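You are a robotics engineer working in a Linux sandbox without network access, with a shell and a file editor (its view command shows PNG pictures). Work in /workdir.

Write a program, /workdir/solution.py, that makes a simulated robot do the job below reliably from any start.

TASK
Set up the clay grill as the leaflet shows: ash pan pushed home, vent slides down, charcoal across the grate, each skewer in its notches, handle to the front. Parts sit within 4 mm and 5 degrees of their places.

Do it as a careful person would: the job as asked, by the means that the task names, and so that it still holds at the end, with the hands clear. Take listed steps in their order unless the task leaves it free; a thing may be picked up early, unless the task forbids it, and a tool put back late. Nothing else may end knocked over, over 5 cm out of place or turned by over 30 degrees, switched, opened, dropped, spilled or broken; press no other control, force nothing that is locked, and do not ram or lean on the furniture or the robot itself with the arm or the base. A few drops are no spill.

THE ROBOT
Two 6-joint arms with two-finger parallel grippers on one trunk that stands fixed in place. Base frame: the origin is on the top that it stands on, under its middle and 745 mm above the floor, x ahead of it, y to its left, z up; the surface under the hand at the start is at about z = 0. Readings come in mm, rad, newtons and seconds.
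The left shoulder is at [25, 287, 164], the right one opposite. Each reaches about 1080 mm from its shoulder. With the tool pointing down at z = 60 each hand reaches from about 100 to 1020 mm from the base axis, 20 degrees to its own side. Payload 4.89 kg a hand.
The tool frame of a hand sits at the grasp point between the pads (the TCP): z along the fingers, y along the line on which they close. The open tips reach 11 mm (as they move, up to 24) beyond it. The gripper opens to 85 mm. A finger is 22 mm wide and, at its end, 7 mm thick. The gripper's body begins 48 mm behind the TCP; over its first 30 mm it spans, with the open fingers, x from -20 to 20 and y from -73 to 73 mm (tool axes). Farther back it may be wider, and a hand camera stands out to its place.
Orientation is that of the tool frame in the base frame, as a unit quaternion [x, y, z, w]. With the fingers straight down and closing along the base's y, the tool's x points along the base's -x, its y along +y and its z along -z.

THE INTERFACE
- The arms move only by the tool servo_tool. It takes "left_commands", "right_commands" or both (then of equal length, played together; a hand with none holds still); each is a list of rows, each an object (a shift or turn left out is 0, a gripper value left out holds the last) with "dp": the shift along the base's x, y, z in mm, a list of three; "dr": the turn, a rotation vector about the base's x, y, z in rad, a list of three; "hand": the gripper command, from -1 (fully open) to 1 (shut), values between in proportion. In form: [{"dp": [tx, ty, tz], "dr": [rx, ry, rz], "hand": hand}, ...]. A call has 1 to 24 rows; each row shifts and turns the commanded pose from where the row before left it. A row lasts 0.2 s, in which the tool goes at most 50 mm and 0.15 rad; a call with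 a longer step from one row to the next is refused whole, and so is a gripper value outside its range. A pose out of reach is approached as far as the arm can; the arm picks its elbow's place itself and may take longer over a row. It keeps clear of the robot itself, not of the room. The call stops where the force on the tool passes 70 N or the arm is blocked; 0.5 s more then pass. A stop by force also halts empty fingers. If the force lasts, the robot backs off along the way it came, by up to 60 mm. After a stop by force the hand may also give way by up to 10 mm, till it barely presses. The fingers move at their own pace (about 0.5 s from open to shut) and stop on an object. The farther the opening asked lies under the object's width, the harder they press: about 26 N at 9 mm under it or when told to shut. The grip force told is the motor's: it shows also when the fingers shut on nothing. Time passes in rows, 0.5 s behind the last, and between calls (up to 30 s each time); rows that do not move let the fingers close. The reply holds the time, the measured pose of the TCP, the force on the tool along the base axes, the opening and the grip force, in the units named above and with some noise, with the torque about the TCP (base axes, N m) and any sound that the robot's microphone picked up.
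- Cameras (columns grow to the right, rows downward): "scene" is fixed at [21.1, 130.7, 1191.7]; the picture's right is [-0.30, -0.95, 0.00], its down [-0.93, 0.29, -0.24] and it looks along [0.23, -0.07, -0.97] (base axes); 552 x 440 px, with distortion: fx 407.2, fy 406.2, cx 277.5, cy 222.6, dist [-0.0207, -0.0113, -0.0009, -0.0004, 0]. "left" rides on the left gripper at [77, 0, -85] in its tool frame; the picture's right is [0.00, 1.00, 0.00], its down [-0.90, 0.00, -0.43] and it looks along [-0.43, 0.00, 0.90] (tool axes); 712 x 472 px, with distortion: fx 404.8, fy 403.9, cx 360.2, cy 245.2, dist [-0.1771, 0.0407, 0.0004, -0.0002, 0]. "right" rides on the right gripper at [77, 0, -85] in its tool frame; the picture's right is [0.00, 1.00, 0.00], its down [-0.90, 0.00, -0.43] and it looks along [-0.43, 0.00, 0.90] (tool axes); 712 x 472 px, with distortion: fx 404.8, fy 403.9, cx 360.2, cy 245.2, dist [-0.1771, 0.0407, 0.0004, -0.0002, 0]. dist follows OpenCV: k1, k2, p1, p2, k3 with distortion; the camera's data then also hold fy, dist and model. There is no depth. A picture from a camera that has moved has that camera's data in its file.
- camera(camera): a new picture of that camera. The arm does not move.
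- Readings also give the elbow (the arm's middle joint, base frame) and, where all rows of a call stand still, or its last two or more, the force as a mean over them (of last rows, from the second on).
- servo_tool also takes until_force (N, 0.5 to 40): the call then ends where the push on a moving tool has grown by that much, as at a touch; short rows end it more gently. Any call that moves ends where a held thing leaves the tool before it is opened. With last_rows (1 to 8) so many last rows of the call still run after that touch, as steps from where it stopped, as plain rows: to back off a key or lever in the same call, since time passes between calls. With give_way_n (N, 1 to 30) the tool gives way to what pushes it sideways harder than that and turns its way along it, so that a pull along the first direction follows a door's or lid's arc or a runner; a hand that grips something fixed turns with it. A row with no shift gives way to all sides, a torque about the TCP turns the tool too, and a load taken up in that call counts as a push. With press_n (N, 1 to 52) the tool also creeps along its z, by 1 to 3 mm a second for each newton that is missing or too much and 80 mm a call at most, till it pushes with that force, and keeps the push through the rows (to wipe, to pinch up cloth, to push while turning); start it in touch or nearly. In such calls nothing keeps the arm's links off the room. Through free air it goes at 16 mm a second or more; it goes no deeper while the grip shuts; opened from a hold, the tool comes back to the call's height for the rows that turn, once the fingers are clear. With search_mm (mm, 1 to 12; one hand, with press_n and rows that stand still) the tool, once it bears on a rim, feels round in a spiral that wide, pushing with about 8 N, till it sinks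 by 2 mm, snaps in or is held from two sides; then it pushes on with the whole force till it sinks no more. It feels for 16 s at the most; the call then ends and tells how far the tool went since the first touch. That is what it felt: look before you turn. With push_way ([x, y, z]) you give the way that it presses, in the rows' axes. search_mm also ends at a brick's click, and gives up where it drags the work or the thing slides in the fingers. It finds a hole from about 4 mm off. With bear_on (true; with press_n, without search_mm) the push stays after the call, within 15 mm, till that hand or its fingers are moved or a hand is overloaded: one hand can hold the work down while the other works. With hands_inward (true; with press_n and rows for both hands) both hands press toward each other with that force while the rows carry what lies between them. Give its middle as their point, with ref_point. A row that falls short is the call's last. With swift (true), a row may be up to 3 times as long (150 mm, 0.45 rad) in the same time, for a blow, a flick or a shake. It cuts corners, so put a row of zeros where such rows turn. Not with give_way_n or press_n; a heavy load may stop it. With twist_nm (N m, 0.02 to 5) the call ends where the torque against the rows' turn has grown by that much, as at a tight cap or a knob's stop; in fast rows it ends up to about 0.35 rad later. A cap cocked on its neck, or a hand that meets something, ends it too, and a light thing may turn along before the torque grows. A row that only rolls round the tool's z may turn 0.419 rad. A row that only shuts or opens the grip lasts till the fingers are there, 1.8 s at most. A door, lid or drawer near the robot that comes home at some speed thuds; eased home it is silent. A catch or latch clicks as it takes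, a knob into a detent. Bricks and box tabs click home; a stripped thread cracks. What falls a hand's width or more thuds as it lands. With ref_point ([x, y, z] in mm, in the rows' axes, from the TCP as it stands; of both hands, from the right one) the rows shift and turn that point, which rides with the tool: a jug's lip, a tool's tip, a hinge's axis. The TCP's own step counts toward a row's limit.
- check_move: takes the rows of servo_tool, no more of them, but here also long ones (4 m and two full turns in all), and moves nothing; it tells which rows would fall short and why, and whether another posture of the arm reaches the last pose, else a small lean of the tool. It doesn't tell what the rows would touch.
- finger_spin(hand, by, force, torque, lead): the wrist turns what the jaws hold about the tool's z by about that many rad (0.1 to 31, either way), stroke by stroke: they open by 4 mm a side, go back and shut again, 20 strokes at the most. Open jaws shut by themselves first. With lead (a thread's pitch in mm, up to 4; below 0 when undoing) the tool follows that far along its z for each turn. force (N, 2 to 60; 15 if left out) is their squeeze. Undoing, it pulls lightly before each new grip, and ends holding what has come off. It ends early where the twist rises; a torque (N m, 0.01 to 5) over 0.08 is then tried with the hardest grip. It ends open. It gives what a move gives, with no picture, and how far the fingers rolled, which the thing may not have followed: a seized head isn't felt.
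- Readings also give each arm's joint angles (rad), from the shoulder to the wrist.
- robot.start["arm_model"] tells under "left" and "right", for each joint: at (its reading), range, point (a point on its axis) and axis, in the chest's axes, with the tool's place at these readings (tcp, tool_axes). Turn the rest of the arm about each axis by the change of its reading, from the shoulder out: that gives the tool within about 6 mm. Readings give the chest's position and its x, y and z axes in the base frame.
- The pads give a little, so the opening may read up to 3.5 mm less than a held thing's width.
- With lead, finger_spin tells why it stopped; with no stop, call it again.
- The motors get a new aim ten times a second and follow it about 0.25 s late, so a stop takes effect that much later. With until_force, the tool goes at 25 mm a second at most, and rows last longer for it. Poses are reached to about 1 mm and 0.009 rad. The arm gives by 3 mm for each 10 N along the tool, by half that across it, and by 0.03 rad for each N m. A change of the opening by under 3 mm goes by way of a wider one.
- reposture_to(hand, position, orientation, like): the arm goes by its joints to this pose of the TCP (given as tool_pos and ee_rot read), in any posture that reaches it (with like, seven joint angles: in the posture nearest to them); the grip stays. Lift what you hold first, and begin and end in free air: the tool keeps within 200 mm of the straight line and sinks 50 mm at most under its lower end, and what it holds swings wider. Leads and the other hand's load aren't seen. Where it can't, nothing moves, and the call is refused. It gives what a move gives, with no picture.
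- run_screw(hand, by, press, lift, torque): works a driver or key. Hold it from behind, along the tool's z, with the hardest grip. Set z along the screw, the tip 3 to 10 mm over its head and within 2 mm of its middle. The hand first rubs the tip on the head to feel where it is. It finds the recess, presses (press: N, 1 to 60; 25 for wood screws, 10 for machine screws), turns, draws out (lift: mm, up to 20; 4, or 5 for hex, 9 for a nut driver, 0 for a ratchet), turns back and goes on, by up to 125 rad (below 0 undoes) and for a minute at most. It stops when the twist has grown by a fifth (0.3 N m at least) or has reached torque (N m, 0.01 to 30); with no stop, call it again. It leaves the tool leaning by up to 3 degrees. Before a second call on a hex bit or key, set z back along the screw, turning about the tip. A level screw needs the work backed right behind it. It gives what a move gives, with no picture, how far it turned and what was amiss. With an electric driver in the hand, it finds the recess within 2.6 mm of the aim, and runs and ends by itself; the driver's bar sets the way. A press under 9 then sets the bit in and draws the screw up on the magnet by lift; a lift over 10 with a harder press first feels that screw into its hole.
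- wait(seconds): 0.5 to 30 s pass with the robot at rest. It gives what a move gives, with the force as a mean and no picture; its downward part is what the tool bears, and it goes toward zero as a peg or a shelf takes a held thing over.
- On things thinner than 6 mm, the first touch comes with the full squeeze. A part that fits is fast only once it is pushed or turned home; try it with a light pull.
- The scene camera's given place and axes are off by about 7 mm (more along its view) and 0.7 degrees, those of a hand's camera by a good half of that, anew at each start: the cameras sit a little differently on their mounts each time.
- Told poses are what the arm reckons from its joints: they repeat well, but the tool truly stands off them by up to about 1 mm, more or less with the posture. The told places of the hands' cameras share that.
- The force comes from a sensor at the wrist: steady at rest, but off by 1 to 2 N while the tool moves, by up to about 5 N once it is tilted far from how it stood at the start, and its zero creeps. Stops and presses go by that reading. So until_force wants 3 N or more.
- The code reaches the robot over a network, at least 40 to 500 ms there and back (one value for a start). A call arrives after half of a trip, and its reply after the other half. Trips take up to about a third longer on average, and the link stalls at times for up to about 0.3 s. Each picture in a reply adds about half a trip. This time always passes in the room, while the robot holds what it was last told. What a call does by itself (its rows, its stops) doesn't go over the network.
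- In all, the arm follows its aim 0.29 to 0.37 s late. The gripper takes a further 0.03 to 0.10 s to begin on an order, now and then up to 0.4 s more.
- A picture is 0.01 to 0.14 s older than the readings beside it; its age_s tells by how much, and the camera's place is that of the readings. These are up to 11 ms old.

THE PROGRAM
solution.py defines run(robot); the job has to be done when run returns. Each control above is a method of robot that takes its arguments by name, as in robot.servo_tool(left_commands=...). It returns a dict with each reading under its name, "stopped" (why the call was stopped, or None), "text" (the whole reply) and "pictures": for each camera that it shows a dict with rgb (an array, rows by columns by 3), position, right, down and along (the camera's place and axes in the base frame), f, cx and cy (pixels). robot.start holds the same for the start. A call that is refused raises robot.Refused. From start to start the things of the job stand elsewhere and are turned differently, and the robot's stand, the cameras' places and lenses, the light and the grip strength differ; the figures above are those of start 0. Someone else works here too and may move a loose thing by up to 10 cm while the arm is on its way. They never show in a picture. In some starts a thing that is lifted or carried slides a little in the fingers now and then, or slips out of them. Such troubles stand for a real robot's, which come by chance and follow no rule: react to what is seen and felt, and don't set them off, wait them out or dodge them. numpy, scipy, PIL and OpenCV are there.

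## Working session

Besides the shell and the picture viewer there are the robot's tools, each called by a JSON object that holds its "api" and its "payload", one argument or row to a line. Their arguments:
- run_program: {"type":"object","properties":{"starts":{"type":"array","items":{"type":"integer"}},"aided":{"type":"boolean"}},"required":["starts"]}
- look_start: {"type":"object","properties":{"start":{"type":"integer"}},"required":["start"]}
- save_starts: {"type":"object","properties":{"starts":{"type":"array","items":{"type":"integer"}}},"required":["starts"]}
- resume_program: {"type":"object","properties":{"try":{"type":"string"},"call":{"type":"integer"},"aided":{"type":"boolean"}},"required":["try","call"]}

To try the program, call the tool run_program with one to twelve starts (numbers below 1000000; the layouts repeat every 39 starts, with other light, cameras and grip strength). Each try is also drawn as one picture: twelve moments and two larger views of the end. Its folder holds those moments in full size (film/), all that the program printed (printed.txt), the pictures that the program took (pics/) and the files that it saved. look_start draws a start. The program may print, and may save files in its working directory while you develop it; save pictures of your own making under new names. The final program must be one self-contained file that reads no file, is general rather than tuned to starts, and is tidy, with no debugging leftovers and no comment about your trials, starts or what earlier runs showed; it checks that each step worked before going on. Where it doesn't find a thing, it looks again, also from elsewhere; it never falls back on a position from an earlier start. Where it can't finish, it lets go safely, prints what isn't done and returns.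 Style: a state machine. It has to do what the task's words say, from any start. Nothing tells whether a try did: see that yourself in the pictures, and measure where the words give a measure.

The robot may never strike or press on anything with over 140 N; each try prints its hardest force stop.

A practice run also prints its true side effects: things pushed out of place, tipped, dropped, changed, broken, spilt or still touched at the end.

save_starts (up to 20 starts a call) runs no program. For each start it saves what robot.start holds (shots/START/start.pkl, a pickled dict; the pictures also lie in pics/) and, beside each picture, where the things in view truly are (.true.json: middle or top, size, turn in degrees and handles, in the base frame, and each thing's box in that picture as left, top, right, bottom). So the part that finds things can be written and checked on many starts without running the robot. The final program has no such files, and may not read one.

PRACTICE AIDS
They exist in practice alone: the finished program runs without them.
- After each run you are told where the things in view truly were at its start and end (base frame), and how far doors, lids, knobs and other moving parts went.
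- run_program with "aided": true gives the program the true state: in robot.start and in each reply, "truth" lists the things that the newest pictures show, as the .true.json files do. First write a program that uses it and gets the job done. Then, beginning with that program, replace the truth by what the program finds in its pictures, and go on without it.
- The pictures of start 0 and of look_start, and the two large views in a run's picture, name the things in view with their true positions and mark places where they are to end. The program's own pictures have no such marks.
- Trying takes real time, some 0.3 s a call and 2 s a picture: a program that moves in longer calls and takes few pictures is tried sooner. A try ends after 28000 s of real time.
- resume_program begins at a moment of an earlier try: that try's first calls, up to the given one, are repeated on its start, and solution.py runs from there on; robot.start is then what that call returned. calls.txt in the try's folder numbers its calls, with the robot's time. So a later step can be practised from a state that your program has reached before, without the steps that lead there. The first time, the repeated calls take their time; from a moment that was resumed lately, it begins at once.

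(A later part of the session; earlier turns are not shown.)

```bash
cd /workdir; cat dev/src/62_plan.py
```

```text
# ------------------------------------------------------------------------------ grips and goals

Grip = namedtuple("Grip", "tool width opening cost")
Goal = namedtuple("Goal", "name shape place entries push short side", defaults=(5.0, 2.5, (0, 0)))
Plan = namedtuple("Plan", "cost thing hand grip goal base poses")
STANDOFF, LIFT = 70.0, 22.0


def grips_at(shape, tip, yaw, pitches, width, best=0, cost=0.0, roll=0, spare=(22, 10)):
    """Grips whose lowest finger corner is at a point; the pitch turns them about the closing line.

    With yaw 0 they close along y, the camera on the side of -x, and a pitch above 0 leans the
    hand toward +x. A grip costs more the less the camera sees of the part in it.
    """
    grips = []
    for pitch, extra in itertools.product(pitches, spare):
        lean, opening = pitch * DEG, min(width + extra, FULL_GAP)
        corner = 4 + 7 * (math.cos(lean) + abs(math.sin(lean)))
        tool = (shift(*tip) @ turn(Z, yaw * DEG) @ turn(X, roll * DEG) @ shift(z=corner) @ turn(Y, lean)
                @ DOWN @ shift(z=11 - tip_reach(width)))
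        if shape.solid.gap(moved_balls(tool, hand_balls(opening))) > 1.5:
            price = cost + abs(pitch - best) / 10 + 2 * (extra != spare[0])
            grips += [Grip(spin @ tool, width, opening, price) for spin in shape.turns]
    return grips


def slide_grips():
    """Grips on the tab, by which the slide can go in, and on the plate, by which it can be set elsewhere."""
    grips = []
    for z, cost in ((8, 0), (19, 2)):
        grips += grips_at(SLIDE, (7, 0, z), 0, (-15, -8, 0, 10, 20, 25, 30, 35), 10, 25, cost, spare=(18, 10))
        grips += grips_at(SLIDE, (7, 0, z), 180, (-30, -20, -10, 0, 8, 15), 10, -15, cost + 3, spare=(18, 10))
    for y, yaw in itertools.product((-18, 18), (-90, 90)):
        grips += grips_at(SLIDE, (-13.5, y, 22), yaw, (-20, 0, 20), 3, cost=6, spare=(14,))
    return grips


def skewer_grips(shape):
    """Grips on the stick alone, for the food is soft: best deep on the handle, else where it is free."""
    grips = []
    for (y, far), (z, shallow) in itertools.product(((-80, 0), (-93, 2), (-56, 3), (57, 4)), ((-8, 0), (-4.5, 4))):
        yaw, cost = math.copysign(90, y), far + shallow
        grips += grips_at(shape, (0, y, z), yaw, (0, 10, 20, 30), 4, best=20, cost=cost, spare=(18, 11))
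        grips += grips_at(shape, (0, y, z), yaw, (-30, -15), 4, cost=cost + 3, spare=(14,))
        grips += grips_at(shape, (0, y, z), -yaw, (-15, 0, 15), 4, cost=cost + 4, spare=(14,))
    return grips


GRIPS = {
    GRILL: grips_at(GRILL, (0, -58.5, 78), 0, (0,), 18, spare=(26,))
    + grips_at(GRILL, (0, -58.5, 78), 180, (0,), 18, spare=(26,)),
    PAN: grips_at(PAN, (0, -62, 3), -90, (-10, 0, 10, 18, 22, 26, 30, 35, 40), 7.6, best=30)
    + grips_at(PAN, (0, -62, 3), 90, (-30, -22, -15, -8, 0, 10), 7.6, best=-20, cost=3),
    SLIDE: slide_grips(),
    GRATE: grips_at(GRATE, (0, 0, 8), 90, (-50, -40, -30, -20, -10, 0, 10, 20, 30, 40, 50), 70, spare=(15,)),
    LOG: grips_at(LOG, (0, 0, -5.5), 90, (-20, -10, 0, 10, 20, 30), 41)
    + grips_at(LOG, (0, 0, -13), 90, (-45, -30, -15, 0, 15, 30, 45), 41)
    + [grip for roll in (-30, 30)
       for grip in grips_at(LOG, (0, 0, -1), 90, (-20, 0, 20), 35.6, cost=3, roll=roll, spare=(10,))],
    FRAME: [grip for side in (-1, 1)
            for grip in grips_at(FRAME, (-8 * side, -60.5, 4), 90 - 90 * side, (20, 28, 35), 22, best=28)],
    BAR: [grip for yaw, x in ((0, -25), (180, 25))
          for grip in grips_at(BAR, (x, 0, 3), yaw, (0, 15, 25, 32), 12, best=25, spare=(18, 10))],
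    **{shape: skewer_grips(shape) for shape in SKEWERS},
}


def from_above(height):
    return [[(0, 0, height)]]


def slide_goal(name, side):
    entries = [[(8 * side, 0, 54), (0, 0, 46)]]
    return Goal(name, SLIDE, standing(140.5 * side, 0, (1 - side) * math.pi / 2, 30), entries, side=(side, 0))


# The leaflet's steps in order. Places are in the grill's frame: x to the right from its front, y back.
GOALS = [
    Goal("ash pan", PAN, shift(0, -24.7, 26), side=(0, -1),
         entries=[[(8 * side, -127, 5), (1.5 * side, -122, 5), (0, -25, 3)] for side in (0, -1, 1)]),
    slide_goal("right vent slide", 1),
    slide_goal("left vent slide", -1),
    Goal("grate", GRATE, shift(z=58), from_above(74)),
    *(Goal(name + " log", LOG, shift(x, 0, 81.8), from_above(70), short=7 if x else 2.5)
      for name, x in (("left", -66), ("right", 66), ("middle", 0))),
    Goal("rim frame", FRAME, shift(z=103), from_above(30), short=9),
    *(Goal(name + " bar", BAR, shift(0, y, 118), from_above(28)) for name, y in (("back", 55), ("front", -55))),
    *(Goal(shape.name, shape, shift(x, 0, 130), from_above(30), push=4, short=3.5)
      for shape, x in zip(SKEWERS, (-66, 0, 66))),
]

# Where nothing loose may stand while a part goes in, in the grill's frame.
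LANES = {PAN: box(92, (-250, -68), (22, 130)), SLIDE: doubled(box((125, 178), 40, (24, 130)))}


def entry_poses(goal, base):
    """The part's poses from the first point of its entry to its place."""
    return [base @ shift(*step) @ goal.place for step in (*goal.entries[0], (0, 0, 0))]


def holds(gap, grip):
    """Whether the fingers' gap is that of a grip on its thing."""
    return max(grip.width - 4.5, 1) < gap < grip.width + 2


def release_gap(grip):
    return min(grip.width + 5, FULL_GAP)


def backed(tool, distance=STANDOFF):
    return tool @ shift(z=-distance)


def lifted(tool, load, solid):
    """The tool pose straight above another at which its load has come clear of everything."""
    for rise in np.arange(LIFT, 120, 10):
        pose = shift(z=rise) @ tool
        if solid.gap(moved_balls(pose, load)) > 8:
            return pose
    return shift(z=LIFT) @ tool


def pick_room(arm, solid, thing, grip):
    """The free room of a grip on a thing, and the tool poses that belong to it."""
    tool = thing.pose @ grip.tool
    poses = [tool, backed(tool, 15), backed(tool, 40), shift(z=LIFT) @ tool, backed(tool)]
    room = Space(arm, solid, None, (grip.width, grip.opening)).least(poses[:4])
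    if room > 0:
        room = min(room, Space(arm, solid + thing.solid(), None, (FULL_GAP,)).clearance(poses[4]))
    return room, poses


def place_room(arm, solid, loose, grip, goal, base):
    """The free room for a grip on the way into a goal; the part itself only minds loose things."""
    parts = entry_poses(goal, base)
    parts[-1] = shift(z=goal.short - 1 if goal.short > 5 else 0) @ parts[-1]
    way = [pose for pair in zip(parts, parts[1:]) for pose in straight(*pair, 35)][::-1]
    poses = [part @ grip.tool for part in way] + [backed(parts[-1] @ grip.tool)]
    room = Space(arm, solid, None, (grip.width, release_gap(grip))).least(poses, -3.0)
    return min(room, *(loose.gap(moved_balls(part, goal.shape.balls)) for part in way)), poses


def crowding(room):
    """The cost of having little room."""
    return 12 / (1 + room)


class Planner:
    """Chooses the part, the hand and the grip for a goal, or a move that makes it possible."""

    def __init__(self, shop):
        self.shop = shop
        self.failures = Counter()

    def shun(self, plan):
        """Makes a grip that has failed dearer."""
        self.failures[plan.hand, id(plan.grip)] += 1

    def grips(self, shape):
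        """Each hand with each grip on a shape, and what that costs in itself."""
        return [(grip.cost + 3 * self.failures[hand, id(grip)], hand, grip)
                for hand, grip in itertools.product(self.shop.hands, GRIPS[shape])]

    def can_wait(self, hand, poses):
        """Whether the other arm has a place to wait while a hand goes through some poses."""
        return any(True for _ in self.shop.parks(self.shop.other(hand), [poses[0], *poses[-2:]]))

    def takes(self, thing, grips, *without):
        """Those of some grips by which a thing can be taken where it stands, with their poses."""
        solid = self.shop.room(thing, *without)
        for cost, hand, grip in grips:
            room, poses = pick_room(hand.arm, solid, thing, grip)
            if room > 1.5 and self.can_wait(hand, poses):
                yield cost + crowding(room), hand, grip, poses

    def puts(self, thing, hand, grip, goal, base, *without):
        """The ways in which a grip can bring a thing to a goal: cost, turned goal and poses."""
        shop = self.shop
        solid = shop.room(thing, *without)
        leaflets = shop.all(LEAFLET)
        loose = MAST + union(other.solid() for other in shop.loose() if other not in (thing, *without, *leaflets))
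        paper = union(leaflet.solid() for leaflet in leaflets)
        for spin, entry in itertools.product(thing.shape.turns, goal.entries):
            turned = goal._replace(place=goal.place @ spin, entries=[entry])
            room, poses = place_room(hand.arm, solid, loose, grip, turned, base)
            if room > 0.5 and self.can_wait(hand, poses):
                beside = paper.gap(moved_balls(entry_poses(turned, base)[0], thing.shape.balls), 15)
                if beside > 0:
                    yield crowding(room) + crowding(beside), turned, poses

    def plans(self, thing, takes, goal, base, *without):
        for cost, hand, grip, first in takes:
            for more, turned, second in self.puts(thing, hand, grip, goal, base, *without):
                swing = np.abs(hand.arm.solve(first[0]) - hand.arm.solve(second[0])).max()
                yield Plan(cost + more + swing / 4, thing, hand, grip, turned, base, first)

    def cheapest(self, plans):
        """The cheapest plan for which there is a way to carry the thing."""
        for plan in sorted(plans, key=lambda plan: plan.cost)[:12]:
            tool, solid = plan.thing.pose @ plan.grip.tool, self.shop.room(plan.thing)
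            load = moved_balls(inverse(plan.grip.tool), plan.thing.shape.balls)
            hover = entry_poses(plan.goal, plan.base)[0] @ plan.grip.tool
            space = Space(plan.hand.arm, solid, None, [plan.grip.width], load)
            if space.route(lifted(tool, load, solid), hover):
                return plan
        return None

    def direct(self, things, goal, base):
        return self.cheapest(plan for thing in things
                             for plan in self.plans(thing, self.takes(thing, self.grips(thing.shape)), goal, base))

    def spots(self, thing, near):
        """Goals on free places of the table, the nearest first."""
        shop, shape = self.shop, thing.shape
        lanes = union(lane for part, lane in LANES.items() if part is not shape and shop.loose(part))
        taken = (shop.solid(thing) + union(dish.solid() for dish in shop.all(DISH)) + MAST + shop.unknown
                 + lanes.at(shop.grill.pose))
        (x0, x1), (y0, y1) = shop.extent
        points = itertools.product(np.arange(x0, x1, 40), np.arange(y0, y1, 40))
        for x, y in sorted(points, key=lambda point: math.dist(point, near[:2])):
            for yaw in np.arange(0, 360 // len(shape.turns), 30) * DEG:
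                pose = standing(x, y, yaw, shape.height)
                balls = moved_balls(pose, shape.balls)
                inside = ((balls[:, :2] > (x0, y0)) & (balls[:, :2] < (x1, y1))).all()
                if inside and taken.gap(balls) > 20:
                    yield Goal(None, shape, pose, from_above(25), short=4)

    def detour(self, thing, takes, goal=None):
        """A plan that sets a thing down where it is out of the way, or from where it can go to a goal."""
        takes = sorted(takes, key=lambda take: take[0])
        seating = sorted((cost + more, hand.name, id(grip), hand, grip)
                         for cost, hand, grip in (self.grips(thing.shape) if goal else ())
                         for more, *_ in self.puts(thing, hand, grip, goal, self.shop.grill.pose))
        seating = [(cost, hand, grip) for cost, _, _, hand, grip in seating]
        if not takes or goal and not seating:
            return None
        found = []
        for spot in self.spots(thing, thing.pose[:3, 3]):
            later = next(self.takes(Placed(thing.shape, spot.place), seating or self.grips(thing.shape), thing), None)
            plan = later and next(self.plans(thing, takes, spot, np.eye(4)), None)
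            if plan:
                found.append(plan._replace(cost=plan.cost + later[0]))
            if len(found) == 25:
                break
        return self.cheapest(found)

    def blockers(self, thing, goal):
        """The loose things without which a thing could be taken and brought to its goal."""
        shop, grips = self.shop, self.grips(thing.shape)
        others = [other for other in shop.loose() if other is not thing and other.shape in GRIPS]
        places = thing.pose[:3, 3], entry_poses(goal, shop.grill.pose)[0][:3, 3]
        others.sort(key=lambda other: min(math.dist(other.pose[:3, 3], place) for place in places))

        def works(without):
            return any(self.takes(thing, grips, *without)) and any(
                any(self.puts(thing, hand, grip, goal, shop.grill.pose, *without)) for _, hand, grip in grips)

        if not works(others):
            return []
        for other in others[::-1]:
            if works([each for each in others if each is not other]):
                others.remove(other)
        return others

    def next_move(self, goal):
        """The plan that brings a goal nearer: straight in, by way of a new grip, or after clearing the way."""
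        things = self.shop.loose(goal.shape)
        places = [(self.shop.grill.pose @ each.place)[:2, 3] for each in GOALS if each.shape is goal.shape]
        things = [thing for thing in things
                  if any(math.dist(thing.pose[:2, 3], place) < 70 for place in places)] or things
        plan = self.direct(things, goal, self.shop.grill.pose)
        for thing in things:
            plan = plan or self.detour(thing, self.takes(thing, self.grips(thing.shape)), goal)
        for thing in things:
            for other in () if plan else self.blockers(thing, goal):
                plan = plan or self.detour(other, self.takes(other, self.grips(other.shape)))
        return plan

    def set_down(self, plan):
        """A plan that brings the thing in the hand to a free place on the table."""
        hand, thing = plan.hand, plan.thing
        grip = plan.grip._replace(tool=inverse(hand.load.pose))
        for spot in self.spots(thing, hand.pose[:3, 3]):
            for _, goal, poses in self.puts(thing, hand, grip, spot, np.eye(4)):
                if self.shop.space(hand, PARKS[1]).route(hand.aim, poses[-2]):
                    return plan._replace(goal=goal, base=np.eye(4))
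        return None
```

```bash
cd /workdir; cat dev/src/70_job.py dev/debug.py dev/build.sh dev/rlib.py dev/vlib.py dev/ortho.py dev/ed.py
```

```text
# -------------------------------------------------------------------------- the state machine

PARTS = Counter([FRAME, PAN, GRATE, LOG, LOG, LOG, BAR, BAR, DISH, *SKEWERS, SLIDE, SLIDE])
SURVEY = [(520, 30), (230, 30), (230, 330), (520, 330)], [(520, -570), (230, -570), (230, -270), (520, -270)]
IN_HAND = np.array([4, 0.6, 4, 1.2 * DEG, 4 * DEG, 1.0 * DEG])
PROBES = (0, 0), (0, 0), (1.3, 0), (-1.3, 0), (0, 1.3), (0, -1.3)
PATIENCE = 8


def survey_spots(middle, height):
    """For each hand, the spots from above which a camera at a height sees its side of the grill."""
    rows = np.arange(220, 700, 0.55 * height)
    return [[(x, middle + side * far) for far in np.arange(0.3 * height, 560, 0.6 * height) for x in rows]
            for side in (1, -1)]


class Job:
    """Each state is a method that does one thing, checks it and returns the next state."""

    def __init__(self, robot):
        self.robot = robot
        self.shop = Workshop(robot)
        self.planner = Planner(self.shop)
        self.views, self.leads = [], []
        self.plan, self.tries, self.setbacks = None, 0, 0

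    def run(self):
        state = self.survey
        while state:
            try:
                state = state()
            except (Setback, self.robot.Refused) as trouble:
                print("Setback:", trouble)
                self.setbacks += 1
                state = self.recover if self.setbacks < PATIENCE and state != self.finish else (
                    None if state == self.finish else self.finish)
        undone = [goal.name for goal in GOALS if goal.name not in self.shop.seated]
        print("Not done: " + ", ".join(undone) if undone else "The grill is set up.")

    def survey(self):
        """Pictures the whole table from above."""
        self.views = self.shop.survey(SURVEY)
        return self.find_grill

    def views_of(self, hand):
        return [view for view in self.views if view.mount is hand.mount]

    def find_grill(self):
        """Finds the two tall things, so that the hands can come lower."""
        shop = self.shop
        for hand in shop.hands:
            calibrate_by_pads(self.views_of(hand))
        shop.things = []
        area = WHOLE_TABLE
        for shape in (GRILL, LEAFLET):
            found = likely_places(self.views, shape, area, shop.solid(), 1)
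            if not found:
                raise Setback(f"the {shape.name} is not to be seen")
            shop.things.append(Placed(shape, found[0][1]))
            x, y = found[0][1][:2, 3]
            area = (x - 150, x + 450), (y - 550, y + 600)
        shop.fence()
        return self.calibrate

    def calibrate(self):
        """Learns how each camera sits on its hand, from close views of the grill's rim."""
        shop = self.shop
        grill = shop.all(GRILL)[0]
        for hand in shop.hands[::-1]:
            top, close = grill.pose[:3, 3] + 115 * Z, []
            for heading, height in ((-1.3, 240), (0, 190), (1.3, 240)):
                way = np.array([math.cos(heading), math.sin(heading), 0])
                poses = [station(top - 40 * way + (height + more) * Z, top + 45 * way, heading) for more in (0, 60)]
                close += shop.look_from(hand, poses)
            if calibrate_by_grill(self.views_of(hand) + close, grill) < 0.7:
                raise Setback("the grill is not where it was seen")
        return self.find_front

    def find_front(self):
        """Tells the grill's front from its back by the seal over the slot."""
        shop = self.shop
        grill = shop.all(GRILL)[0]
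        if grill.pose[0, 1] < 0:
            grill.pose = grill.pose @ turn(Z, math.pi)
        seal = moved(grill.pose, (41, -67.5, 79))
        front = front_shown(self.views, grill.pose)
        for hand in shop.hands:
            if front is None:
                front = front_shown(shop.look_at(hand, seal, 260 * Z - 130 * grill.pose[:3, 1]), grill.pose)
        if front is None:
            raise Setback("the grill's near side is not to be seen")
        if not front:
            grill.pose = grill.pose @ turn(Z, math.pi)
        shop.grill = grill
        return self.find_parts

    def missing(self):
        return PARTS - Counter(thing.shape for thing in self.shop.things)

    def searches(self):
        """Ever more views in which to look for parts, each with its area."""
        shop = self.shop
        middle = shop.grill.pose[1, 3]
        table = (0, 820), (middle - 640, middle + 600)
        views, leads, self.views, self.leads = self.views, self.leads, [], []
        for x, y, _ in leads[::-1]:
            for offset in ((0, 0, 380), (110, 0, 300), (-110, 0, 300)):
                yield shop.look_near((x, y, 0), offset), ((x - 220, x + 220), (y - 220, y + 220))
        for height in (480, 400, 330):
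            views = views or shop.survey(survey_spots(middle, height), height)
            yield views, table
            for view in views:
                x, y, _ = view.eye()
                yield [view], ((x - 260, x + 260), (max(y - 340, table[1][0]), min(y + 340, table[1][1])))
            views = []

    def find_parts(self):
        """Looks for the parts whose place isn't known, until each is found."""
        searches = self.searches()
        while set(self.missing()) - {DISH}:
            views, area = next(searches, (None, None))
            if views is None:
                print("Not to be seen: " + ", ".join(shape.name for shape in self.missing()))
                return self.finish
            for shape, count in self.missing().items() if views else ():
                self.shop.find(views, shape, area, count)
        self.shop.fence()
        return self.choose

    def choose(self):
        """Plans the next move toward the leaflet's first open step."""
        goal = next((goal for goal in GOALS if goal.name not in self.shop.seated), None)
        if goal is None:
            return self.finish
        self.plan, self.tries = self.planner.next_move(goal), 0
        if self.plan is None:
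            print(f"There is no way to bring the {goal.name} to its place.")
            return self.finish
        return self.approach

    def approach(self):
        """Brings the hand before the thing and measures it anew, from afar and from close by."""
        shop, (_, thing, hand, grip, _, _, poses) = self.shop, self.plan
        hand.set_gap(FULL_GAP)
        solid, views = shop.solid(thing), []
        spread = spread_of(2.5, 100 / thing.shape.radius + 0.3, 0.3)
        for distance in (STANDOFF + 0.7 * thing.shape.radius, STANDOFF):
            if not views and shop.reach(hand, backed(thing.pose @ grip.tool, distance), poses):
                views.append(shop.look(hand))
        if not views:
            self.planner.shun(self.plan)
            raise Setback(f"there is no way to the {thing.shape.name}")
        self.measure(views, thing, solid, spread)
        hand.set_gap(grip.opening)
        hand.move([backed(thing.pose @ grip.tool, 34)])
        views.append(shop.look(hand))
        self.measure(views, thing, solid, spread / 2)
        return self.grip

    def measure(self, views, thing, solid, spread):
        locate(views, thing, solid, spread)
        if support(views[-1:], thing, solid)[0] < 0.55:
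            self.lose(thing)
            raise Setback(f"the {thing.shape.name} is not where it was seen")

    def lose(self, thing):
        self.leads.append(thing.pose[:3, 3])
        self.shop.things.remove(thing)

    def grip(self):
        """Takes hold of the thing and lifts it clear."""
        shop, (_, thing, hand, grip, *_) = self.shop, self.plan
        tool = thing.pose @ grip.tool
        hand.move([backed(tool, 28), tool], step=5, until_force=7)
        hand.set_gap(0)
        if not holds(hand.gap, grip):
            self.lose(thing)
            raise Setback(f"the fingers read {hand.gap} mm on the {thing.shape.name}")
        hand.load = Placed(thing.shape, inverse(grip.tool), held=True)
        shop.things.remove(thing)
        hand.move([lifted(tool, hand.load.balls(), shop.room())], step=10)
        return self.carry

    def entry(self):
        """The tool poses that take the held part along its entry."""
        plan = self.plan
        return [pose @ inverse(plan.hand.load.pose) for pose in entry_poses(plan.goal, plan.base)]

    def carry(self):
        if not self.shop.reach(self.plan.hand, self.entry()[0], self.entry()):
            raise Setback(f"there is no way to carry the {self.plan.goal.shape.name}")
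        return self.align

    def align(self):
        """Measures the part in the hand, until it stands true before its entry."""
        shop, (_, thing, hand, grip, goal, base, _) = self.shop, self.plan
        for _ in range(3 if goal.name else 0):
            views, believed = [shop.look(hand)], hand.load.pose
            for scale in (1, 3):
                hand.load.pose = believed
                if locate(views, hand.load, shop.solid(), scale * IN_HAND) > 0.7:
                    break
            else:
                hand.load.pose = believed
                self.planner.shun(self.plan)
                raise Setback(f"the {thing.shape.name} is not seen in the hand")
            held = grip._replace(tool=inverse(hand.load.pose))
            if place_room(hand.arm, shop.room(), MAST, held, goal, base)[0] < -2:
                raise Setback(f"the {thing.shape.name} has slid too far in the fingers")
            distance, angle = apart(hand.aim, self.entry()[0])
            hand.move(self.entry()[:1], step=8, spin=0.05)
            if distance < 2.5 and angle < 2 * DEG:
                break
        return self.seat

    def seat(self):
        """Moves the part along its entry until it meets something, which should be its place."""
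        hand, goal = self.plan.hand, self.plan.goal
        probe = shift(*self.plan.base[:3, :2] @ PROBES[self.tries])
        *way, home = [probe @ pose for pose in self.entry()]
        inward = unit(home[:3, 3] - way[-1][:3, 3])
        near = shift(*-12 * inward) @ home
        stop = hand.follow([*way, near], step=4, until_force=goal.push)
        if not stop:
            hand.follow([shift(*2.5 * inward) @ home], step=1.5, until_force=goal.push)
        short = (home[:3, 3] - hand.pose[:3, 3]) @ inward
        if short < goal.short:
            return self.release
        self.tries += 1
        hand.move([pose for pose in way[::-1] if (hand.pose[:3, 3] - pose[:3, 3]) @ inward > 0], step=8)
        if self.tries == len(PROBES):
            self.planner.shun(self.plan)
            raise Setback(f"the {goal.shape.name} stays {short:.0f} mm short of its place")
        return self.align

    def release(self):
        shop, (_, thing, hand, grip, goal, base, _) = self.shop, self.plan
        thing.pose = base @ goal.place
        hand.load = None
        shop.things.append(thing)
        hand.set_gap(release_gap(grip))
        hand.move([backed(hand.aim, 25)], step=8)
        hand.move([backed(hand.aim, STANDOFF - 25)])
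        return self.verify if goal.name else self.choose

    def verify(self):
        """Looks whether the part sits in its place."""
        shop, (_, thing, hand, _, goal, *_) = self.shop, self.plan
        hand.set_gap(FULL_GAP)
        views = [shop.look(hand)]
        place = shop.grill.pose @ goal.place
        offset = shop.grill.pose[:3, :3] @ (*np.multiply(goal.side, 120), 200)
        views += shop.look_at(hand, place[:3, 3], offset)
        backing = locate(views, thing, shop.solid(thing), spread_of(1.2, 1, 1, 0.7))
        distance, angle = apart(thing.pose, place)
        shop.seated[goal.name] = thing
        return self.choose

    def recover(self):
        """After a setback: sets down what a hand still holds, or frees the hand and looks again."""
        shop = self.shop
        reply = self.robot.wait(seconds=0.5)
        for hand in shop.hands:
            hand.read(reply)
            hand.aim = hand.pose
        if not shop.grill:
            return self.survey
        if self.plan:
            hand, grip = self.plan.hand, self.plan.grip
            if hand.load and holds(hand.gap, grip):
                plan, self.tries = self.planner.set_down(self.plan), 0
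                self.plan = plan or self.plan
                return self.carry if plan else self.finish
            if hand.load:
                self.leads.append((hand.pose @ hand.load.pose)[:3, 3])
                hand.load = None
            if hand.gap < grip.opening - 3:
                hand.set_gap(grip.opening)
            if hand.pose[2, 3] < 180:
                hand.follow([backed(hand.aim)], step=15)
            hand.set_gap(FULL_GAP)
        self.plan = None
        return self.find_parts

    def finish(self):
        """Lets go of what is held and takes both hands out of the way."""
        shop = self.shop
        for hand in shop.hands:
            any(shop.park(hand, joints) for joints in shop.parks(hand))
        return None


def run(robot):
    Job(robot).run()


# ---- development hooks
import pickle, time as _time
np.set_printoptions(precision=1, suppress=True, linewidth=170)
import builtins
def print(*a):
    with open('log.txt','a') as f: builtins.print(*a,file=f)
    if str(a[0])[:4] in('Setb','Not ','The ','Ther','call'): builtins.print(*[str(x)[:90] for x in a])
_N={'clay grill':GRILL,'ash pan':PAN,'fire grate':GRATE,'charcoal log':LOG,'rim frame':FRAME,'notched bar':BAR,'vent slide':SLIDE,'dumpling skewer':DUMPLING,'leek skewer':LEEK,'meatball skewer':MEATBALL,'square dish':DISH,'leaflet':LEAFLET}
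_D=dict(job=None,state='',n=0,calls=0,t=0.0,truth=[])
def _true(shape,pose):
    c=moved(pose,np.array(shape.solid.edges()).reshape(-1,3));mid=(np.array(shape.solid.edges()).reshape(-1,3));mid=moved(pose,(mid.min(0)+mid.max(0))/2)
    T=[t for t in _D['truth'] if _N.get(t['name']) is shape]
    if not T: return ''
    t=min(T,key=lambda t:np.linalg.norm(mid-t['centre']))
    dy=(yaw_of(pose)/DEG-t['yaw']+180/len(shape.turns))%(360/len(shape.turns))-180/len(shape.turns)
    return f"vs truth {mid-t['centre']} yaw {dy:.1f} tilt {math.degrees(math.acos(min(1,pose[2,2]))):.1f}/{t['tilt']}"
class _Robot:
    def __init__(s,r): s.r=r;s.start=r.start;s.Refused=r.Refused
    def __getattr__(s,k):
        f=getattr(s.r,k)
        def g(**a):
            r=f(**a);_D['calls']+=1;_D['t']=r.get('time',_D['t'])
            if k=='camera': _D['truth']=r.get('truth') or [];_D['pic']=r['pictures'][a['camera']]
            elif r.get('stopped') or 'sound' in r['text'].lower():
                h='left' if 'left_commands' in a else 'right'
                print('      stop:',(r.get('stopped') or '').replace('the force on the tool changed by as much as was asked; the commanded pose now lies on the row\'s line, as far along as the tool got','touch'),np.array(r[h+'_wrist_force']),[l for l in r['text'].split('\n') if 'sound' in l.lower()])
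            return r
        return g
_look=Workshop.look
def _look2(shop,hand):
    v=_look(shop,hand);_D['n']+=1;v.n=_D['n']
    pic=dict(_D['pic']);pic['rgb']=cv2.imencode('.png',pic['rgb'])[1]
    idx=lambda t:(t.shape.name,t.pose.copy(),t.held)
    pickle.dump(dict(pic=pic,hand=hand.name,tool=hand.pose,gap=hand.gap,mount=hand.mount.pose,arms=(v.arms.poses,v.arms.halves),truth=_D['truth'],state=_D['state'],
        things=[idx(t) for t in shop.things+[h.load for h in shop.hands if h.load]]),open(f'v{v.n:03}.pkl','wb'))
    return v
Workshop.look=_look2
_locate=locate
def locate(views,thing,solid,spread):
    before=thing.pose.copy();s=_locate(views,thing,solid,spread)
    if _D['state'] not in('find_parts','find_lost') and thing.shape is not PADS:
        d,r=difference(before,thing.pose);P=views[-1].tool@thing.pose if thing.held else thing.pose
        print(f"    fit v{[v.n for v in views]} {thing.shape.name}{' held' if thing.held else ''} s={s:.2f} last={np.array(support(views[-1:],thing,solid)).round(2).tolist()} d={d} r={r/DEG}",_true(thing.shape,P))
    return s
def _wrap(name):
    f=getattr(Job,name)
    def g(job):
        known=[id(t) for t in job.shop.things];_D['state']=name;t0=_time.process_time();r=f(job);p=job.plan
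        if name=='choose' and r==job.approach:
            z=p.grip.tool[:3,2];print(f"[{_D['calls']} t={_D['t']:.0f}] PLAN {p.thing.shape.name} at {p.thing.pose[:3,3]} -> {p.goal.name or p.goal.place[:2,3]} {p.hand.name} lean {math.degrees(math.acos(-z[2])):.0f} x {p.grip.tool[:3,0]} open {p.grip.opening} cost {p.cost:.1f} cpu {_time.process_time()-t0:.1f}")
        if name=='grip': print('    gap',p.hand.gap,'force',p.hand.force)
        if name=='seat' and r==job.release:
            B=job.shop.grill.pose if p.goal.name else p.base;d,r2=difference(p.goal.place,inverse(B)@p.hand.pose@p.hand.load.pose);print('    seated off',d,r2/DEG,'force',p.hand.force,'tries',job.tries)
        if name=='seat' and r!=job.release: print('    not seated, try',job.tries)
        if name=='find_parts': print('   found',[(t.shape.name[:6],*t.pose[:2,3].round().astype(int).tolist(),round(yaw_of(t.pose)/DEG)) for t in job.shop.things if id(t) not in known],f'cpu {_time.process_time()-t0:.1f}')
        return r
    setattr(Job,name,g)
for _n in 'survey find_grill calibrate find_front find_parts find_lost choose approach grip carry align seat release verify recover review finish'.split():
    if hasattr(Job,_n): _wrap(_n)
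def run(robot):
    Job(_Robot(robot)).run();print('calls',_D['calls'],'pics',_D['n'],'time',_D['t'],'cpu',_time.process_time())
#!/bin/bash
# usage: build.sh [extra files]  -> solution.py (and dev/sol.py for offline import)
cd /workdir
cat dev/src/*.py > dev/sol.py
cat dev/src/*.py "$@" > solution.py
python3 -m py_compile solution.py
from vlib import *
SH={s.name:s for s in NAMES.values()}
def rview(run,n):
    f=glob.glob(f'/workdir/runs/{run}/v{n:03}.pkl')[0];d=pickle.load(open(f,'rb'))
    pic=dict(d['pic']);pic['rgb']=cv2.imdecode(pic['rgb'],1)
    v=View(pic,d['tool'][:3,3],Placed(None,d['mount']),d['gap'],Solid(*d['arms']));v.d=d;v.hand=d['hand'];v.n=n
    v.things=[Placed(SH[a],b,c) for a,b,c in d['things']]
    v.truth=[Placed(NAMES[t['name']],true_pose(t)) for t in d['truth'] if t['name'] in NAMES]
    return v
def montage(ims,cols,out='/workdir/dev/a.png'):
    while len(ims)%cols: ims.append(np.zeros_like(ims[0]))
    cv2.imwrite(out,np.vstack([np.hstack(ims[i:i+cols]) for i in range(0,len(ims),cols)]))
if __name__=='__main__':
    run=sys.argv[1];mode=sys.argv[2];ns=list(map(int,sys.argv[3:]));ims=[]
    for n in ns:
        v=rview(run,n);im=overlay(v,[t for t in {'t':v.truth,'b':v.things,'n':[]}[mode] if t.shape is not LEAFLET],1.0 if len(ns)<7 else 0.7)
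        cv2.putText(im,f"{n} {v.d['state']} {v.hand}",(5,20),0,0.6,(0,255,255),2);ims.append(im)
    montage(ims,1 if len(ns)==1 else 2 if len(ns)<7 else 3)
import pickle,glob,time,sys
from sol import *
np.set_printoptions(precision=2,suppress=True,linewidth=170)
NAMES={'clay grill':GRILL,'ash pan':PAN,'fire grate':GRATE,'charcoal log':LOG,'rim frame':FRAME,'notched bar':BAR,'vent slide':SLIDE,'dumpling skewer':DUMPLING,'leek skewer':LEEK,'meatball skewer':MEATBALL,'square dish':DISH,'leaflet':LEAFLET}
def true_pose(t):
    s=NAMES[t['name']];P=standing(*t['centre'][:2],t['yaw']*DEG,t['foot_top_z'][0]+s.height)
    return P@shift(y=16.5) if 'skewer' in t['name'] else P
def load(f):
    d=pickle.load(open(f,'rb'));K={h:Linkage(d['start'],h) for h in('left','right')}
    M={h:Placed(None,CAMERA_MOUNT) for h in K};V=[]
    for p in d['pics']:
        v=View(p['pic'],p['tool'][:3,3],M[p['hand']],p['gap'],union(K[h].solid(p['joints'][h]) for h in K)+box(45,45,(0,1200)))
        v.tag,v.hand=p['tag'],p['hand'];V.append(v)
    T=[Placed(NAMES[t['name']],true_pose(t)) for t in d['truth'] if t['name'] in NAMES]
    return V,M,T
def overlay(v,things,sc=1.0,crop=None,gamma=0.7):
    im=v.rgb[:,:,::-1];im=(255*(im/np.percentile(im,99.5)).clip(0,1)**gamma).astype(np.uint8);im=cv2.resize(im,None,fx=sc,fy=sc,interpolation=cv2.INTER_CUBIC)
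    for t in things:
        for tr in traces([v],t,union(o.solid() for o in things if o is not t and not o.held)):
            m,trust=tr.nearest(np.zeros(len(tr.weights)),1.3)
            for u,k in zip((tr.pixels+0.5)*sc-0.5,trust): cv2.circle(im,(int(round(u[0])),int(round(u[1]))),1 if sc>1.4 else 0,(0,255,0) if k>0.35 else (0,0,255),-1)
    im=im[::-1,::-1]
    if crop: im=im[int(crop[1]*sc):int(crop[3]*sc),int(crop[0]*sc):int(crop[2]*sc)]
    return im.copy()
def err(t,ref):
    best=None
    for S in t.shape.turns:
        d,r=difference(ref.pose,t.pose@S)
        if best is None or np.linalg.norm(r)<np.linalg.norm(best[1]): best=(d,r)
    return np.r_[best[0],best[1]/DEG]
def calibrate(V,M,g0):
    G={}
    for h in M:
        W=[v for v in V if v.hand==h];pads=Placed(PADS,np.eye(4),True)
        rough_fit(W[:3],pads,Solid(),np.array([2.5,2.5,3,0,0,0]));M[h].correct(np.r_[-pads.pose[:3,3],0,0,0]);pads.pose=np.eye(4)
        g=Placed(GRILL,g0.pose);rough_fit(W,g,Solid(),spread_of(4,2))
        fine_fit([(W,g,Solid()),(W[-1:],pads,Solid())],{g:spread_of(5,2,0.3),M[h]:spread_of(3,.4,3,.4)},(4,2.5,1.6,1,1))
        G[h]=g
    return G
def edge_offsets(items,width=2.0,show=10):
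    """items: (views,thing,solid); per straight edge (folded by symmetry) the offset in mm in the thing's frame"""
    acc={}
    for W,t,solid in items:
        for v in W:
            for tr in traces([v],t,solid,1e-9):
                m,k=tr.nearest(np.zeros(len(tr.weights)),width)
                S=tr.slopes[t][:,:3]@t.pose[:3,:3]
                for row,s,mi,ki,w in zip(tr.rows,S,m,k,tr.weights):
                    ax=np.abs(row[3:6]).argmax();p=row[:3].copy();sg=np.where(p<0,-1,1)
                    if row[8]!=0: continue
                    if len(t.shape.turns)==1 and t.shape is not PADS:
                        sg[{PAN:1,SLIDE:0}.get(t.shape,1)]=1
                    if t.shape is PADS: sg[0]=sg[2]=1
                    p=p*sg;p[ax]=np.nan
                    acc.setdefault(tuple('.' if np.isnan(x) else round(float(x),1) for x in p),[]).append([*(s*sg),mi,ki*w,w])
    for key,A in sorted(acc.items(),key=lambda kv:-len(kv[1]))[:show]:
        A=np.array(A);S=A[:,:3].copy();S[:,key.index('.')]=0;w=A[:,4]
        x=np.zeros(3)
        for _ in range(5):
            ww=w/(1+((A[:,3]-S@x)/0.6)**2);x=np.linalg.solve(S.T@(S*ww[:,None])+np.eye(3)*3,S.T@(ww*A[:,3]))
        print('   ',key,len(A),'trust',round(w.sum()/A[:,5].sum(),2),'offset',x,'res',round(float(np.median(abs(A[:,3]-S@x))),2))
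def load_old(files):
    M={h:Placed(None,CAMERA_MOUNT) for h in('left','right')};V=[];T={}
    for f,h in files:
        d=pickle.load(open(f,'rb'));s=d['state']
        v=View(d['pic'],s[h+'_tool_pos'],M[h],s[h+'_finger_gap'],Solid());v.tag=f.split('/')[-1][:-4];v.hand=h;V.append(v)
        for t in d['truth']:
            if t['name'] in NAMES: T[(t['name'],tuple(t['centre']))]=Placed(NAMES[t['name']],true_pose(t))
    return V,M,list(T.values())
from rlib import *
def ortho(v,P,xr,yr,z,sc=8,gamma=0.6,axes='xy'):
    xs,ys=np.meshgrid(np.arange(xr[0],xr[1],1/sc),np.arange(yr[1],yr[0],-1/sc))
    c={'xy':(xs,ys,0*xs+z),'xz':(xs,0*xs+z,ys),'yz':(0*xs+z,xs,ys)}[axes]
    px=v.project(moved(P,np.dstack(c).reshape(-1,3)))[0].reshape(*xs.shape,2)
    im=sample(v.rgb,px)[:,:,::-1];im=(255*(im/np.percentile(im,99.5)).clip(0,1)**gamma).astype(np.uint8).copy()
    for x in range(int(np.ceil(xr[0]/5))*5,int(xr[1]),5):
        u=int((x-xr[0])*sc);cv2.line(im,(u,0),(u,10),(0,0,255),1)
        if x%10==0: cv2.putText(im,str(x),(u-10,24),0,0.4,(0,0,255),1)
    for y in range(int(np.ceil(yr[0]/5))*5,int(yr[1]),5):
        u=int((yr[1]-y)*sc);cv2.line(im,(0,u),(10,u),(0,0,255),1)
        if y%10==0: cv2.putText(im,str(y),(12,u+4),0,0.4,(0,0,255),1)
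    return im
if __name__=='__main__':
    ims=[]
    for run,n in(('013_start15',31),('013_start4',34)):
        v=rview(run,n);t=[t for t in v.things if t.shape is GRATE][0]
        ims.append(ortho(v,t.pose,(-50,50),(-35,35),22,7))
    montage(ims,2)
def sub(p,*pairs):
    s=open(p).read()
    for a,b in pairs:
        assert s.count(a)==1,(p,a,s.count(a))
        s=s.replace(a,b)
    open(p,'w').write(s)
def between(p,a,b,new):
    s=open(p).read();i=s.index(a);j=s.index(b,i) if b else len(s)
    open(p,'w').write(s[:i]+new+s[j:])
```

```bash
cd /workdir/dev; ls ../runs/006_start1 ../runs/005_start1 | head -80; for s in 15 18 0 5; do echo == $s; grep -n -A14 "PLAN ash" ../runs/015_start$s/log.txt | head -24 | cut -c1-210; done
```

```text
../runs/005_start1:
bar_25.pkl
bar_25.png
bar_26.pkl
bar_26.png
calls.txt
film
film.png
grate_06.pkl
grate_06.png
grate_07.pkl
grate_07.png
grate_08.pkl
grate_08.png
grill_12.pkl
grill_12.png
grill_13.pkl
grill_13.png
grill_14.pkl
grill_14.png
grill_15.pkl
grill_15.png
log_27.pkl
log_27.png
log_28.pkl
log_28.png
pan_09.pkl
pan_09.png
pan_10.pkl
pan_10.png
pan_11.pkl
pan_11.png
pics
printed.txt
rim_00.pkl
rim_00.png
rim_01.pkl
rim_01.png
rim_02.pkl
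rim_02.png
rim_03.pkl
rim_03.png
rimc_04.pkl
rimc_04.png
rimc_05.pkl
rimc_05.png
skew_22.pkl
skew_22.png
skew_23.pkl
skew_23.png
skew_24.pkl
skew_24.png
slide_19.pkl
slide_19.png
slide_20.pkl
slide_20.png
slide_21.pkl
slide_21.png
solution.py
vent_16.pkl
vent_16.png
vent_17.pkl
vent_17.png
vent_18.pkl
vent_18.png

../runs/006_start1:
calls.txt
film
film.png
gap_18.pkl
gap_18.png
gap_19.pkl
gap_19.png
gap_20.pkl
gap_20.png
gap_21.pkl
gap_21.png
gap_22.pkl
gap_22.png
== 15
2:[32 t=68] PLAN ash pan at [242.6 118.2   0. ] -> ash pan left lean 30 x [-0.   0.9  0.5] open 29.6 cost 4.5 cpu 1.2
3-    fit v[15] ash pan s=0.97 last=[0.97, 424.82] d=[-0.3 -0.3  0.2] r=[0. 0. 0.] vs truth [-0.5 -0.1  0.2] yaw 0.1 tilt 0.0/0
4-    fit v[15, 16] ash pan s=0.94 last=[0.96, 305.91] d=[ 0.3 -0.1  0.6] r=[0. 0. 0.] vs truth [-0.3 -0.2  0.8] yaw 0.1 tilt 0.0/0
5-    gap 7.9 force [ 0.8 -2.  -1.3]
6-    fit v[17] ash pan held s=0.98 last=[0.98, 316.0] d=[0.1 0.6 0.2] r=[0.1 0.  0.4] vs truth [ 0.6 -1.4  0.9] yaw 0.3 tilt 0.2/0
7-      stop: stopped in row 7 (left hand): touch [ 1.3 -1.6  0.9] []
8-    not seated, try 1
9-    fit v[18] ash pan held s=0.97 last=[0.97, 316.0] d=[-0.1  0.1  0.1] r=[-0.2 -0.1  0.1] vs truth [ 0.1 -1.1  1.2] yaw -0.2 tilt 0.5/1
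10-      stop: stopped in row 8 (left hand): touch [ 1.  -1.4 -1.6] []
11-    not seated, try 2
12-    fit v[19] ash pan held s=0.98 last=[0.98, 316.6] d=[-0.1 -0.6  0.1] r=[ 0.3 -0.1 -0.4] vs truth [ 0.1 -1.4  1.3] yaw -0.1 tilt 0.4/1
13-      stop: stopped in row 8 (left hand): touch [ 0.9 -1.2 -1.1] []
14-    not seated, try 3
15-    fit v[20] ash pan held s=0.98 last=[0.98, 317.6] d=[-0.1  0.3  0. ] r=[-0.9 -0.1  0.1] vs truth [ 1.3 -0.4  1.6] yaw -0.1 tilt 0.5/0
16-      stop: stopped in row 8 (left hand): touch [ 0.7 -1.6 -1. ] []
--
26:[85 t=192] PLAN ash pan at [ 600.  -316.7    0. ] -> ash pan right lean 18 x [-0.   1.   0.3] open 29.6 cost 5.6 cpu 2.5
27-    fit v[23] ash pan s=0.99 last=[0.99, 289.93] d=[-1.1  0.2  0.7] r=[ 0.   0.  -0.3] vs truth [-0.1 -0.6  0.7] yaw 0.7 tilt 0.0/0
28-    fit v[23, 24] ash pan s=0.99 last=[0.98, 270.66] d=[ 0.  -0.2  0.1] r=[ 0.  0. -0.] vs truth [-0.1 -0.8  0.7] yaw 0.6 tilt 0.0/0
29-    gap 7.9 force [-0.5 -0.6 -1.8]
30-    fit v[25] ash pan held s=0.95 last=[0.95, 259.6] d=[0.2 0.  0.8] r=[-0.4  0.1 -0.1] vs truth [0.7 0.7 0.8] yaw 0.5 tilt 0.5/0
31-      stop: stopped in row 8 (right hand): touch [-0.4 -0.1 -1.9] []
32-    not seated, try 1
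33-    fit v[26] ash pan held s=0.96 last=[0.96, 259.6] d=[-0.1  0.2  0.1] r=[-0.2 -0.1  0.1] vs truth [0.3 0.7 0.4] yaw 0.4 tilt 0.3/0
== 18
2:[33 t=67] PLAN ash pan at [268.   47.4   0. ] -> ash pan left lean 30 x [-0.   0.9  0.5] open 29.6 cost 4.5 cpu 1.3
3-    fit v[15] ash pan s=0.98 last=[0.98, 297.56] d=[ 0.8 -0.1  0.3] r=[0.  0.  0.1] vs truth [0.9 0.3 0.3] yaw 0.3 tilt 0.0/0
4-    fit v[15, 16] ash pan s=0.97 last=[0.96, 281.8] d=[0.1 0.  0. ] r=[ 0.  0. -0.] vs truth [1.  0.3 0.3] yaw 0.3 tilt 0.0/0
5-    gap 8.2 force [-0.2 -0.3 -2. ]
6-    fit v[17] ash pan held s=0.96 last=[0.96, 288.8] d=[ 1.  -0.2 -0.2] r=[-0.1  0.3 -0.2] vs truth [ 1.  -0.1  0.3] yaw -0.3 tilt 0.3/0
7-      stop: stopped in row 8 (left hand): touch [ 0.  -0.8 -2.2] []
8-    not seated, try 1
9-    fit v[18] ash pan held s=0.98 last=[0.98, 288.4] d=[-0.1  0.5  0. ] r=[-0.1 -0.   0.4] vs truth [ 0.7  0.6 -0. ] yaw -0.2 tilt 0.5/1
10-      stop: stopped in row 7 (left hand): touch [ 0.2 -0.5 -1.4] []
11-    not seated, try 2
12-    fit v[19] ash pan held s=0.92 last=[0.92, 277.2] d=[-2.7 -0.7  3.3] r=[ 0.4 -3.9 -0.4] vs truth [ 0.4 -0.1  0.5] yaw -0.1 tilt 4.1/4
13-    fit v[20] ash pan held s=0.93 last=[0.93, 277.2] d=[0.  0.2 0. ] r=[0.2 0.  0.1] vs truth [0.9 0.4 0.4] yaw 0.0 tilt 0.1/0
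14-      stop: stopped in row 10 (left hand): touch [ 1.6 -1.1  0.5] []
15-    seated off [0.9 1.2 1.4] [0.2 0.2 0.1] force [ 1.6 -1.1  0.5] tries 2
16-    fit v[21, 22] ash pan s=0.96 last=[0.96, 241.62] d=[ 1.  -0.8  0.6] r=[-0.1  0.   0.1] vs truth [ 0.3  0.7 -0.4] yaw 0.0 tilt 0.1/0
== 0
2:[33 t=67] PLAN ash pan at [261.4 -54.    0. ] -> ash pan right lean 22 x [-0.   0.9  0.4] open 29.6 cost 6.1 cpu 0.9
3-    fit v[15] ash pan s=0.94 last=[0.94, 285.26] d=[ 0.2 -0.1 -0.5] r=[0.  0.  0.1] vs truth [-0.3  0.9 -0.5] yaw 0.6 tilt 0.0/0
4-    fit v[15, 16] ash pan s=0.95 last=[0.95, 280.92] d=[ 0.  -0.   0.1] r=[ 0.  0. -0.] vs truth [-0.3  0.9 -0.4] yaw 0.6 tilt 0.0/0
5-    gap 7.9 force [ 2.6 -1.2 -2.2]
6-    fit v[17] ash pan held s=0.92 last=[0.92, 263.4] d=[ 0.7 -0.2  0.2] r=[-0.2  0.1 -0.2] vs truth [-0.5  0.3  0.1] yaw -0.3 tilt 0.4/0
7-      stop: stopped in row 10 (right hand): touch [-2.   0.2 -1.4] []
8-    not seated, try 1
9-    fit v[18] ash pan held s=0.93 last=[0.93, 263.4] d=[-0.1 -0.2  0.1] r=[ 0.3 -0.1 -0.1] vs truth [-0.4  0.3 -0.5] yaw -0.1 tilt 0.4/1
10-      stop: stopped in row 9 (right hand): touch [ 1.2 -0.2 -0.9] []
11-    not seated, try 2
12-    fit v[19] ash pan held s=0.88 last=[0.88, 263.4] d=[ 0.1  0.8 -0.2] r=[0.3 0.2 0.7] vs truth [-0.3  0.7 -0.4] yaw 0.4 tilt 0.4/0
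13-      stop: stopped in row 9 (right hand): touch [-2.4  2.7 -1.8] []
14-    not seated, try 3
15-    fit v[20] ash pan held s=0.88 last=[0.88, 263.4] d=[-0.1  0.1  0.1] r=[-0.2 -0.2  0. ] vs truth [-0.5  1.5  0.1] yaw -0.1 tilt 0.4/1
16-      stop: stopped in row 11 (right hand): touch [-1.3  0.2 -1.6] []
--
25:[88 t=209] PLAN ash pan at [280.  32.   0.] -> ash pan left lean 18 x [-0.   1.   0.3] open 29.6 cost 6.4 cpu 1.1
26-    fit v[23] ash pan s=0.94 last=[0.94, 301.52] d=[0.5 0.4 0.4] r=[ 0.   0.  -0.4] vs truth [-0.3  0.3  0.4] yaw -0.4 tilt 0.0/0
27-    fit v[23, 24] ash pan s=0.94 last=[0.93, 283.27] d=[ 0.  0. -0.] r=[ 0.  0. -0.] vs truth [-0.3  0.4  0.4] yaw -0.4 tilt 0.0/0
28-    gap 7.9 force [ 0.1 -0.1 -1.4]
29-    fit v[25] ash pan held s=0.84 last=[0.84, 269.2] d=[0.2 0.1 0.4] r=[0.1 0.2 0.1] vs truth [-1.  -0.4 -0.4] yaw -0.4 tilt 0.1/0
30-      stop: stopped in row 13 (left hand): touch [ 0.8  0.  -1. ] []
31-    not seated, try 1
32-    fit v[26] ash pan held s=0.83 last=[0.83, 269.2] d=[-0.1 -0.2  0.1] r=[ 0.1 -0.1 -0.2] vs truth [-0.4 -0.4  0. ] yaw -0.2 tilt 0.2/0
== 5
2:[33 t=66] PLAN ash pan at [303.7  17.4   0. ] -> ash pan right lean 30 x [-0.   0.9  0.5] open 29.6 cost 4.8 cpu 1.4
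3-    fit v[15] ash pan s=0.98 last=[0.98, 301.18] d=[-0.5 -0.1  0.4] r=[0.  0.  0.1] vs truth [ 0.2 -0.8  0.4] yaw -0.1 tilt 0.0/0
4-    fit v[15, 16] ash pan s=0.98 last=[0.97, 288.1] d=[ 0.2 -0.2 -0. ] r=[ 0.  0. -0.] vs truth [ 0.5 -1.   0.3] yaw -0.1 tilt 0.0/0
5-    gap 8.0 force [-0.3 -0.5 -3.3]
6-    fit v[17] ash pan held s=0.98 last=[0.98, 281.2] d=[-0.1 -0.2  0.3] r=[-0.3  0.2 -0.4] vs truth [ 0.4 -0.2  0.5] yaw -0.2 tilt 0.6/0
7-      stop: stopped in row 8 (right hand): touch [ 0.3 -0.3  0.3] []
8-    not seated, try 1
9-    fit v[18] ash pan held s=0.99 last=[0.99, 281.2] d=[ 0.   0.1 -0.1] r=[-0.1  0.  -0. ] vs truth [0.8 0.2 0.7] yaw -0.3 tilt 0.2/0
10-      stop: stopped in row 8 (right hand): touch [ 0.5 -0.8  0.5] []
11-    not seated, try 2
12-    fit v[19] ash pan held s=0.98 last=[0.98, 281.2] d=[-0.   0.1  0. ] r=[-0.  -0.1  0.1] vs truth [ 0.1 -0.3  0.2] yaw -0.3 tilt 0.1/1
13-      stop: stopped in row 7 (right hand): touch [-0.1 -0.4 -1.7] []
14-    not seated, try 3
15-    fit v[20] ash pan held s=0.97 last=[0.97, 281.2] d=[0.1 0.2 0. ] r=[-0.1 -0.   0.2] vs truth [ 0.8  0.1 -0. ] yaw -0.0 tilt 0.3/0
16-      stop: stopped in row 8 (right hand): touch [-0.8 -0.4 -1.9] []
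--
26:[86 t=184] PLAN ash pan at [280.   46.6   0. ] -> ash pan right lean 26 x [-0.   0.9  0.4] open 29.6 cost 4.8 cpu 1.2
27-    fit v[23] ash pan s=0.96 last=[0.96, 297.75] d=[ 0.  -1.9  0.1] r=[ 0.   0.  -0.6] vs truth [ 0.1 -0.2  0.1] yaw 0.4 tilt 0.0/0
28-    fit v[23, 24] ash pan s=0.95 last=[0.92, 284.21] d=[-0.1  0.2  0.1] r=[ 0.  0. -0.] vs truth [-0.   0.   0.3] yaw 0.3 tilt 0.0/0
29-    gap 8.0 force [ 0.3 -0.7 -1.6]
30-    fit v[25] ash pan held s=0.94 last=[0.94, 266.0] d=[-0.1  0.  -0.2] r=[ 0.  -0.1 -0.2] vs truth [ 0.3 -0.3 -0.1] yaw 0.1 tilt 0.2/0
31-      stop: stopped in row 9 (right hand): touch [ 0.6 -0.4  0.4] []
32-    seated off [-0.9 -0.8  0.8] [0.1 0.1 0.1] force [ 0.6 -0.4  0.4] tries 0
33-    fit v[26, 27] ash pan s=0.89 last=[0.88, 298.86] d=[-1.   0.4 -0. ] r=[-0.4 -0.3  0.1] vs truth [ 0.8 -1.1 -0.6] yaw 0.0 tilt 0.5/0
```

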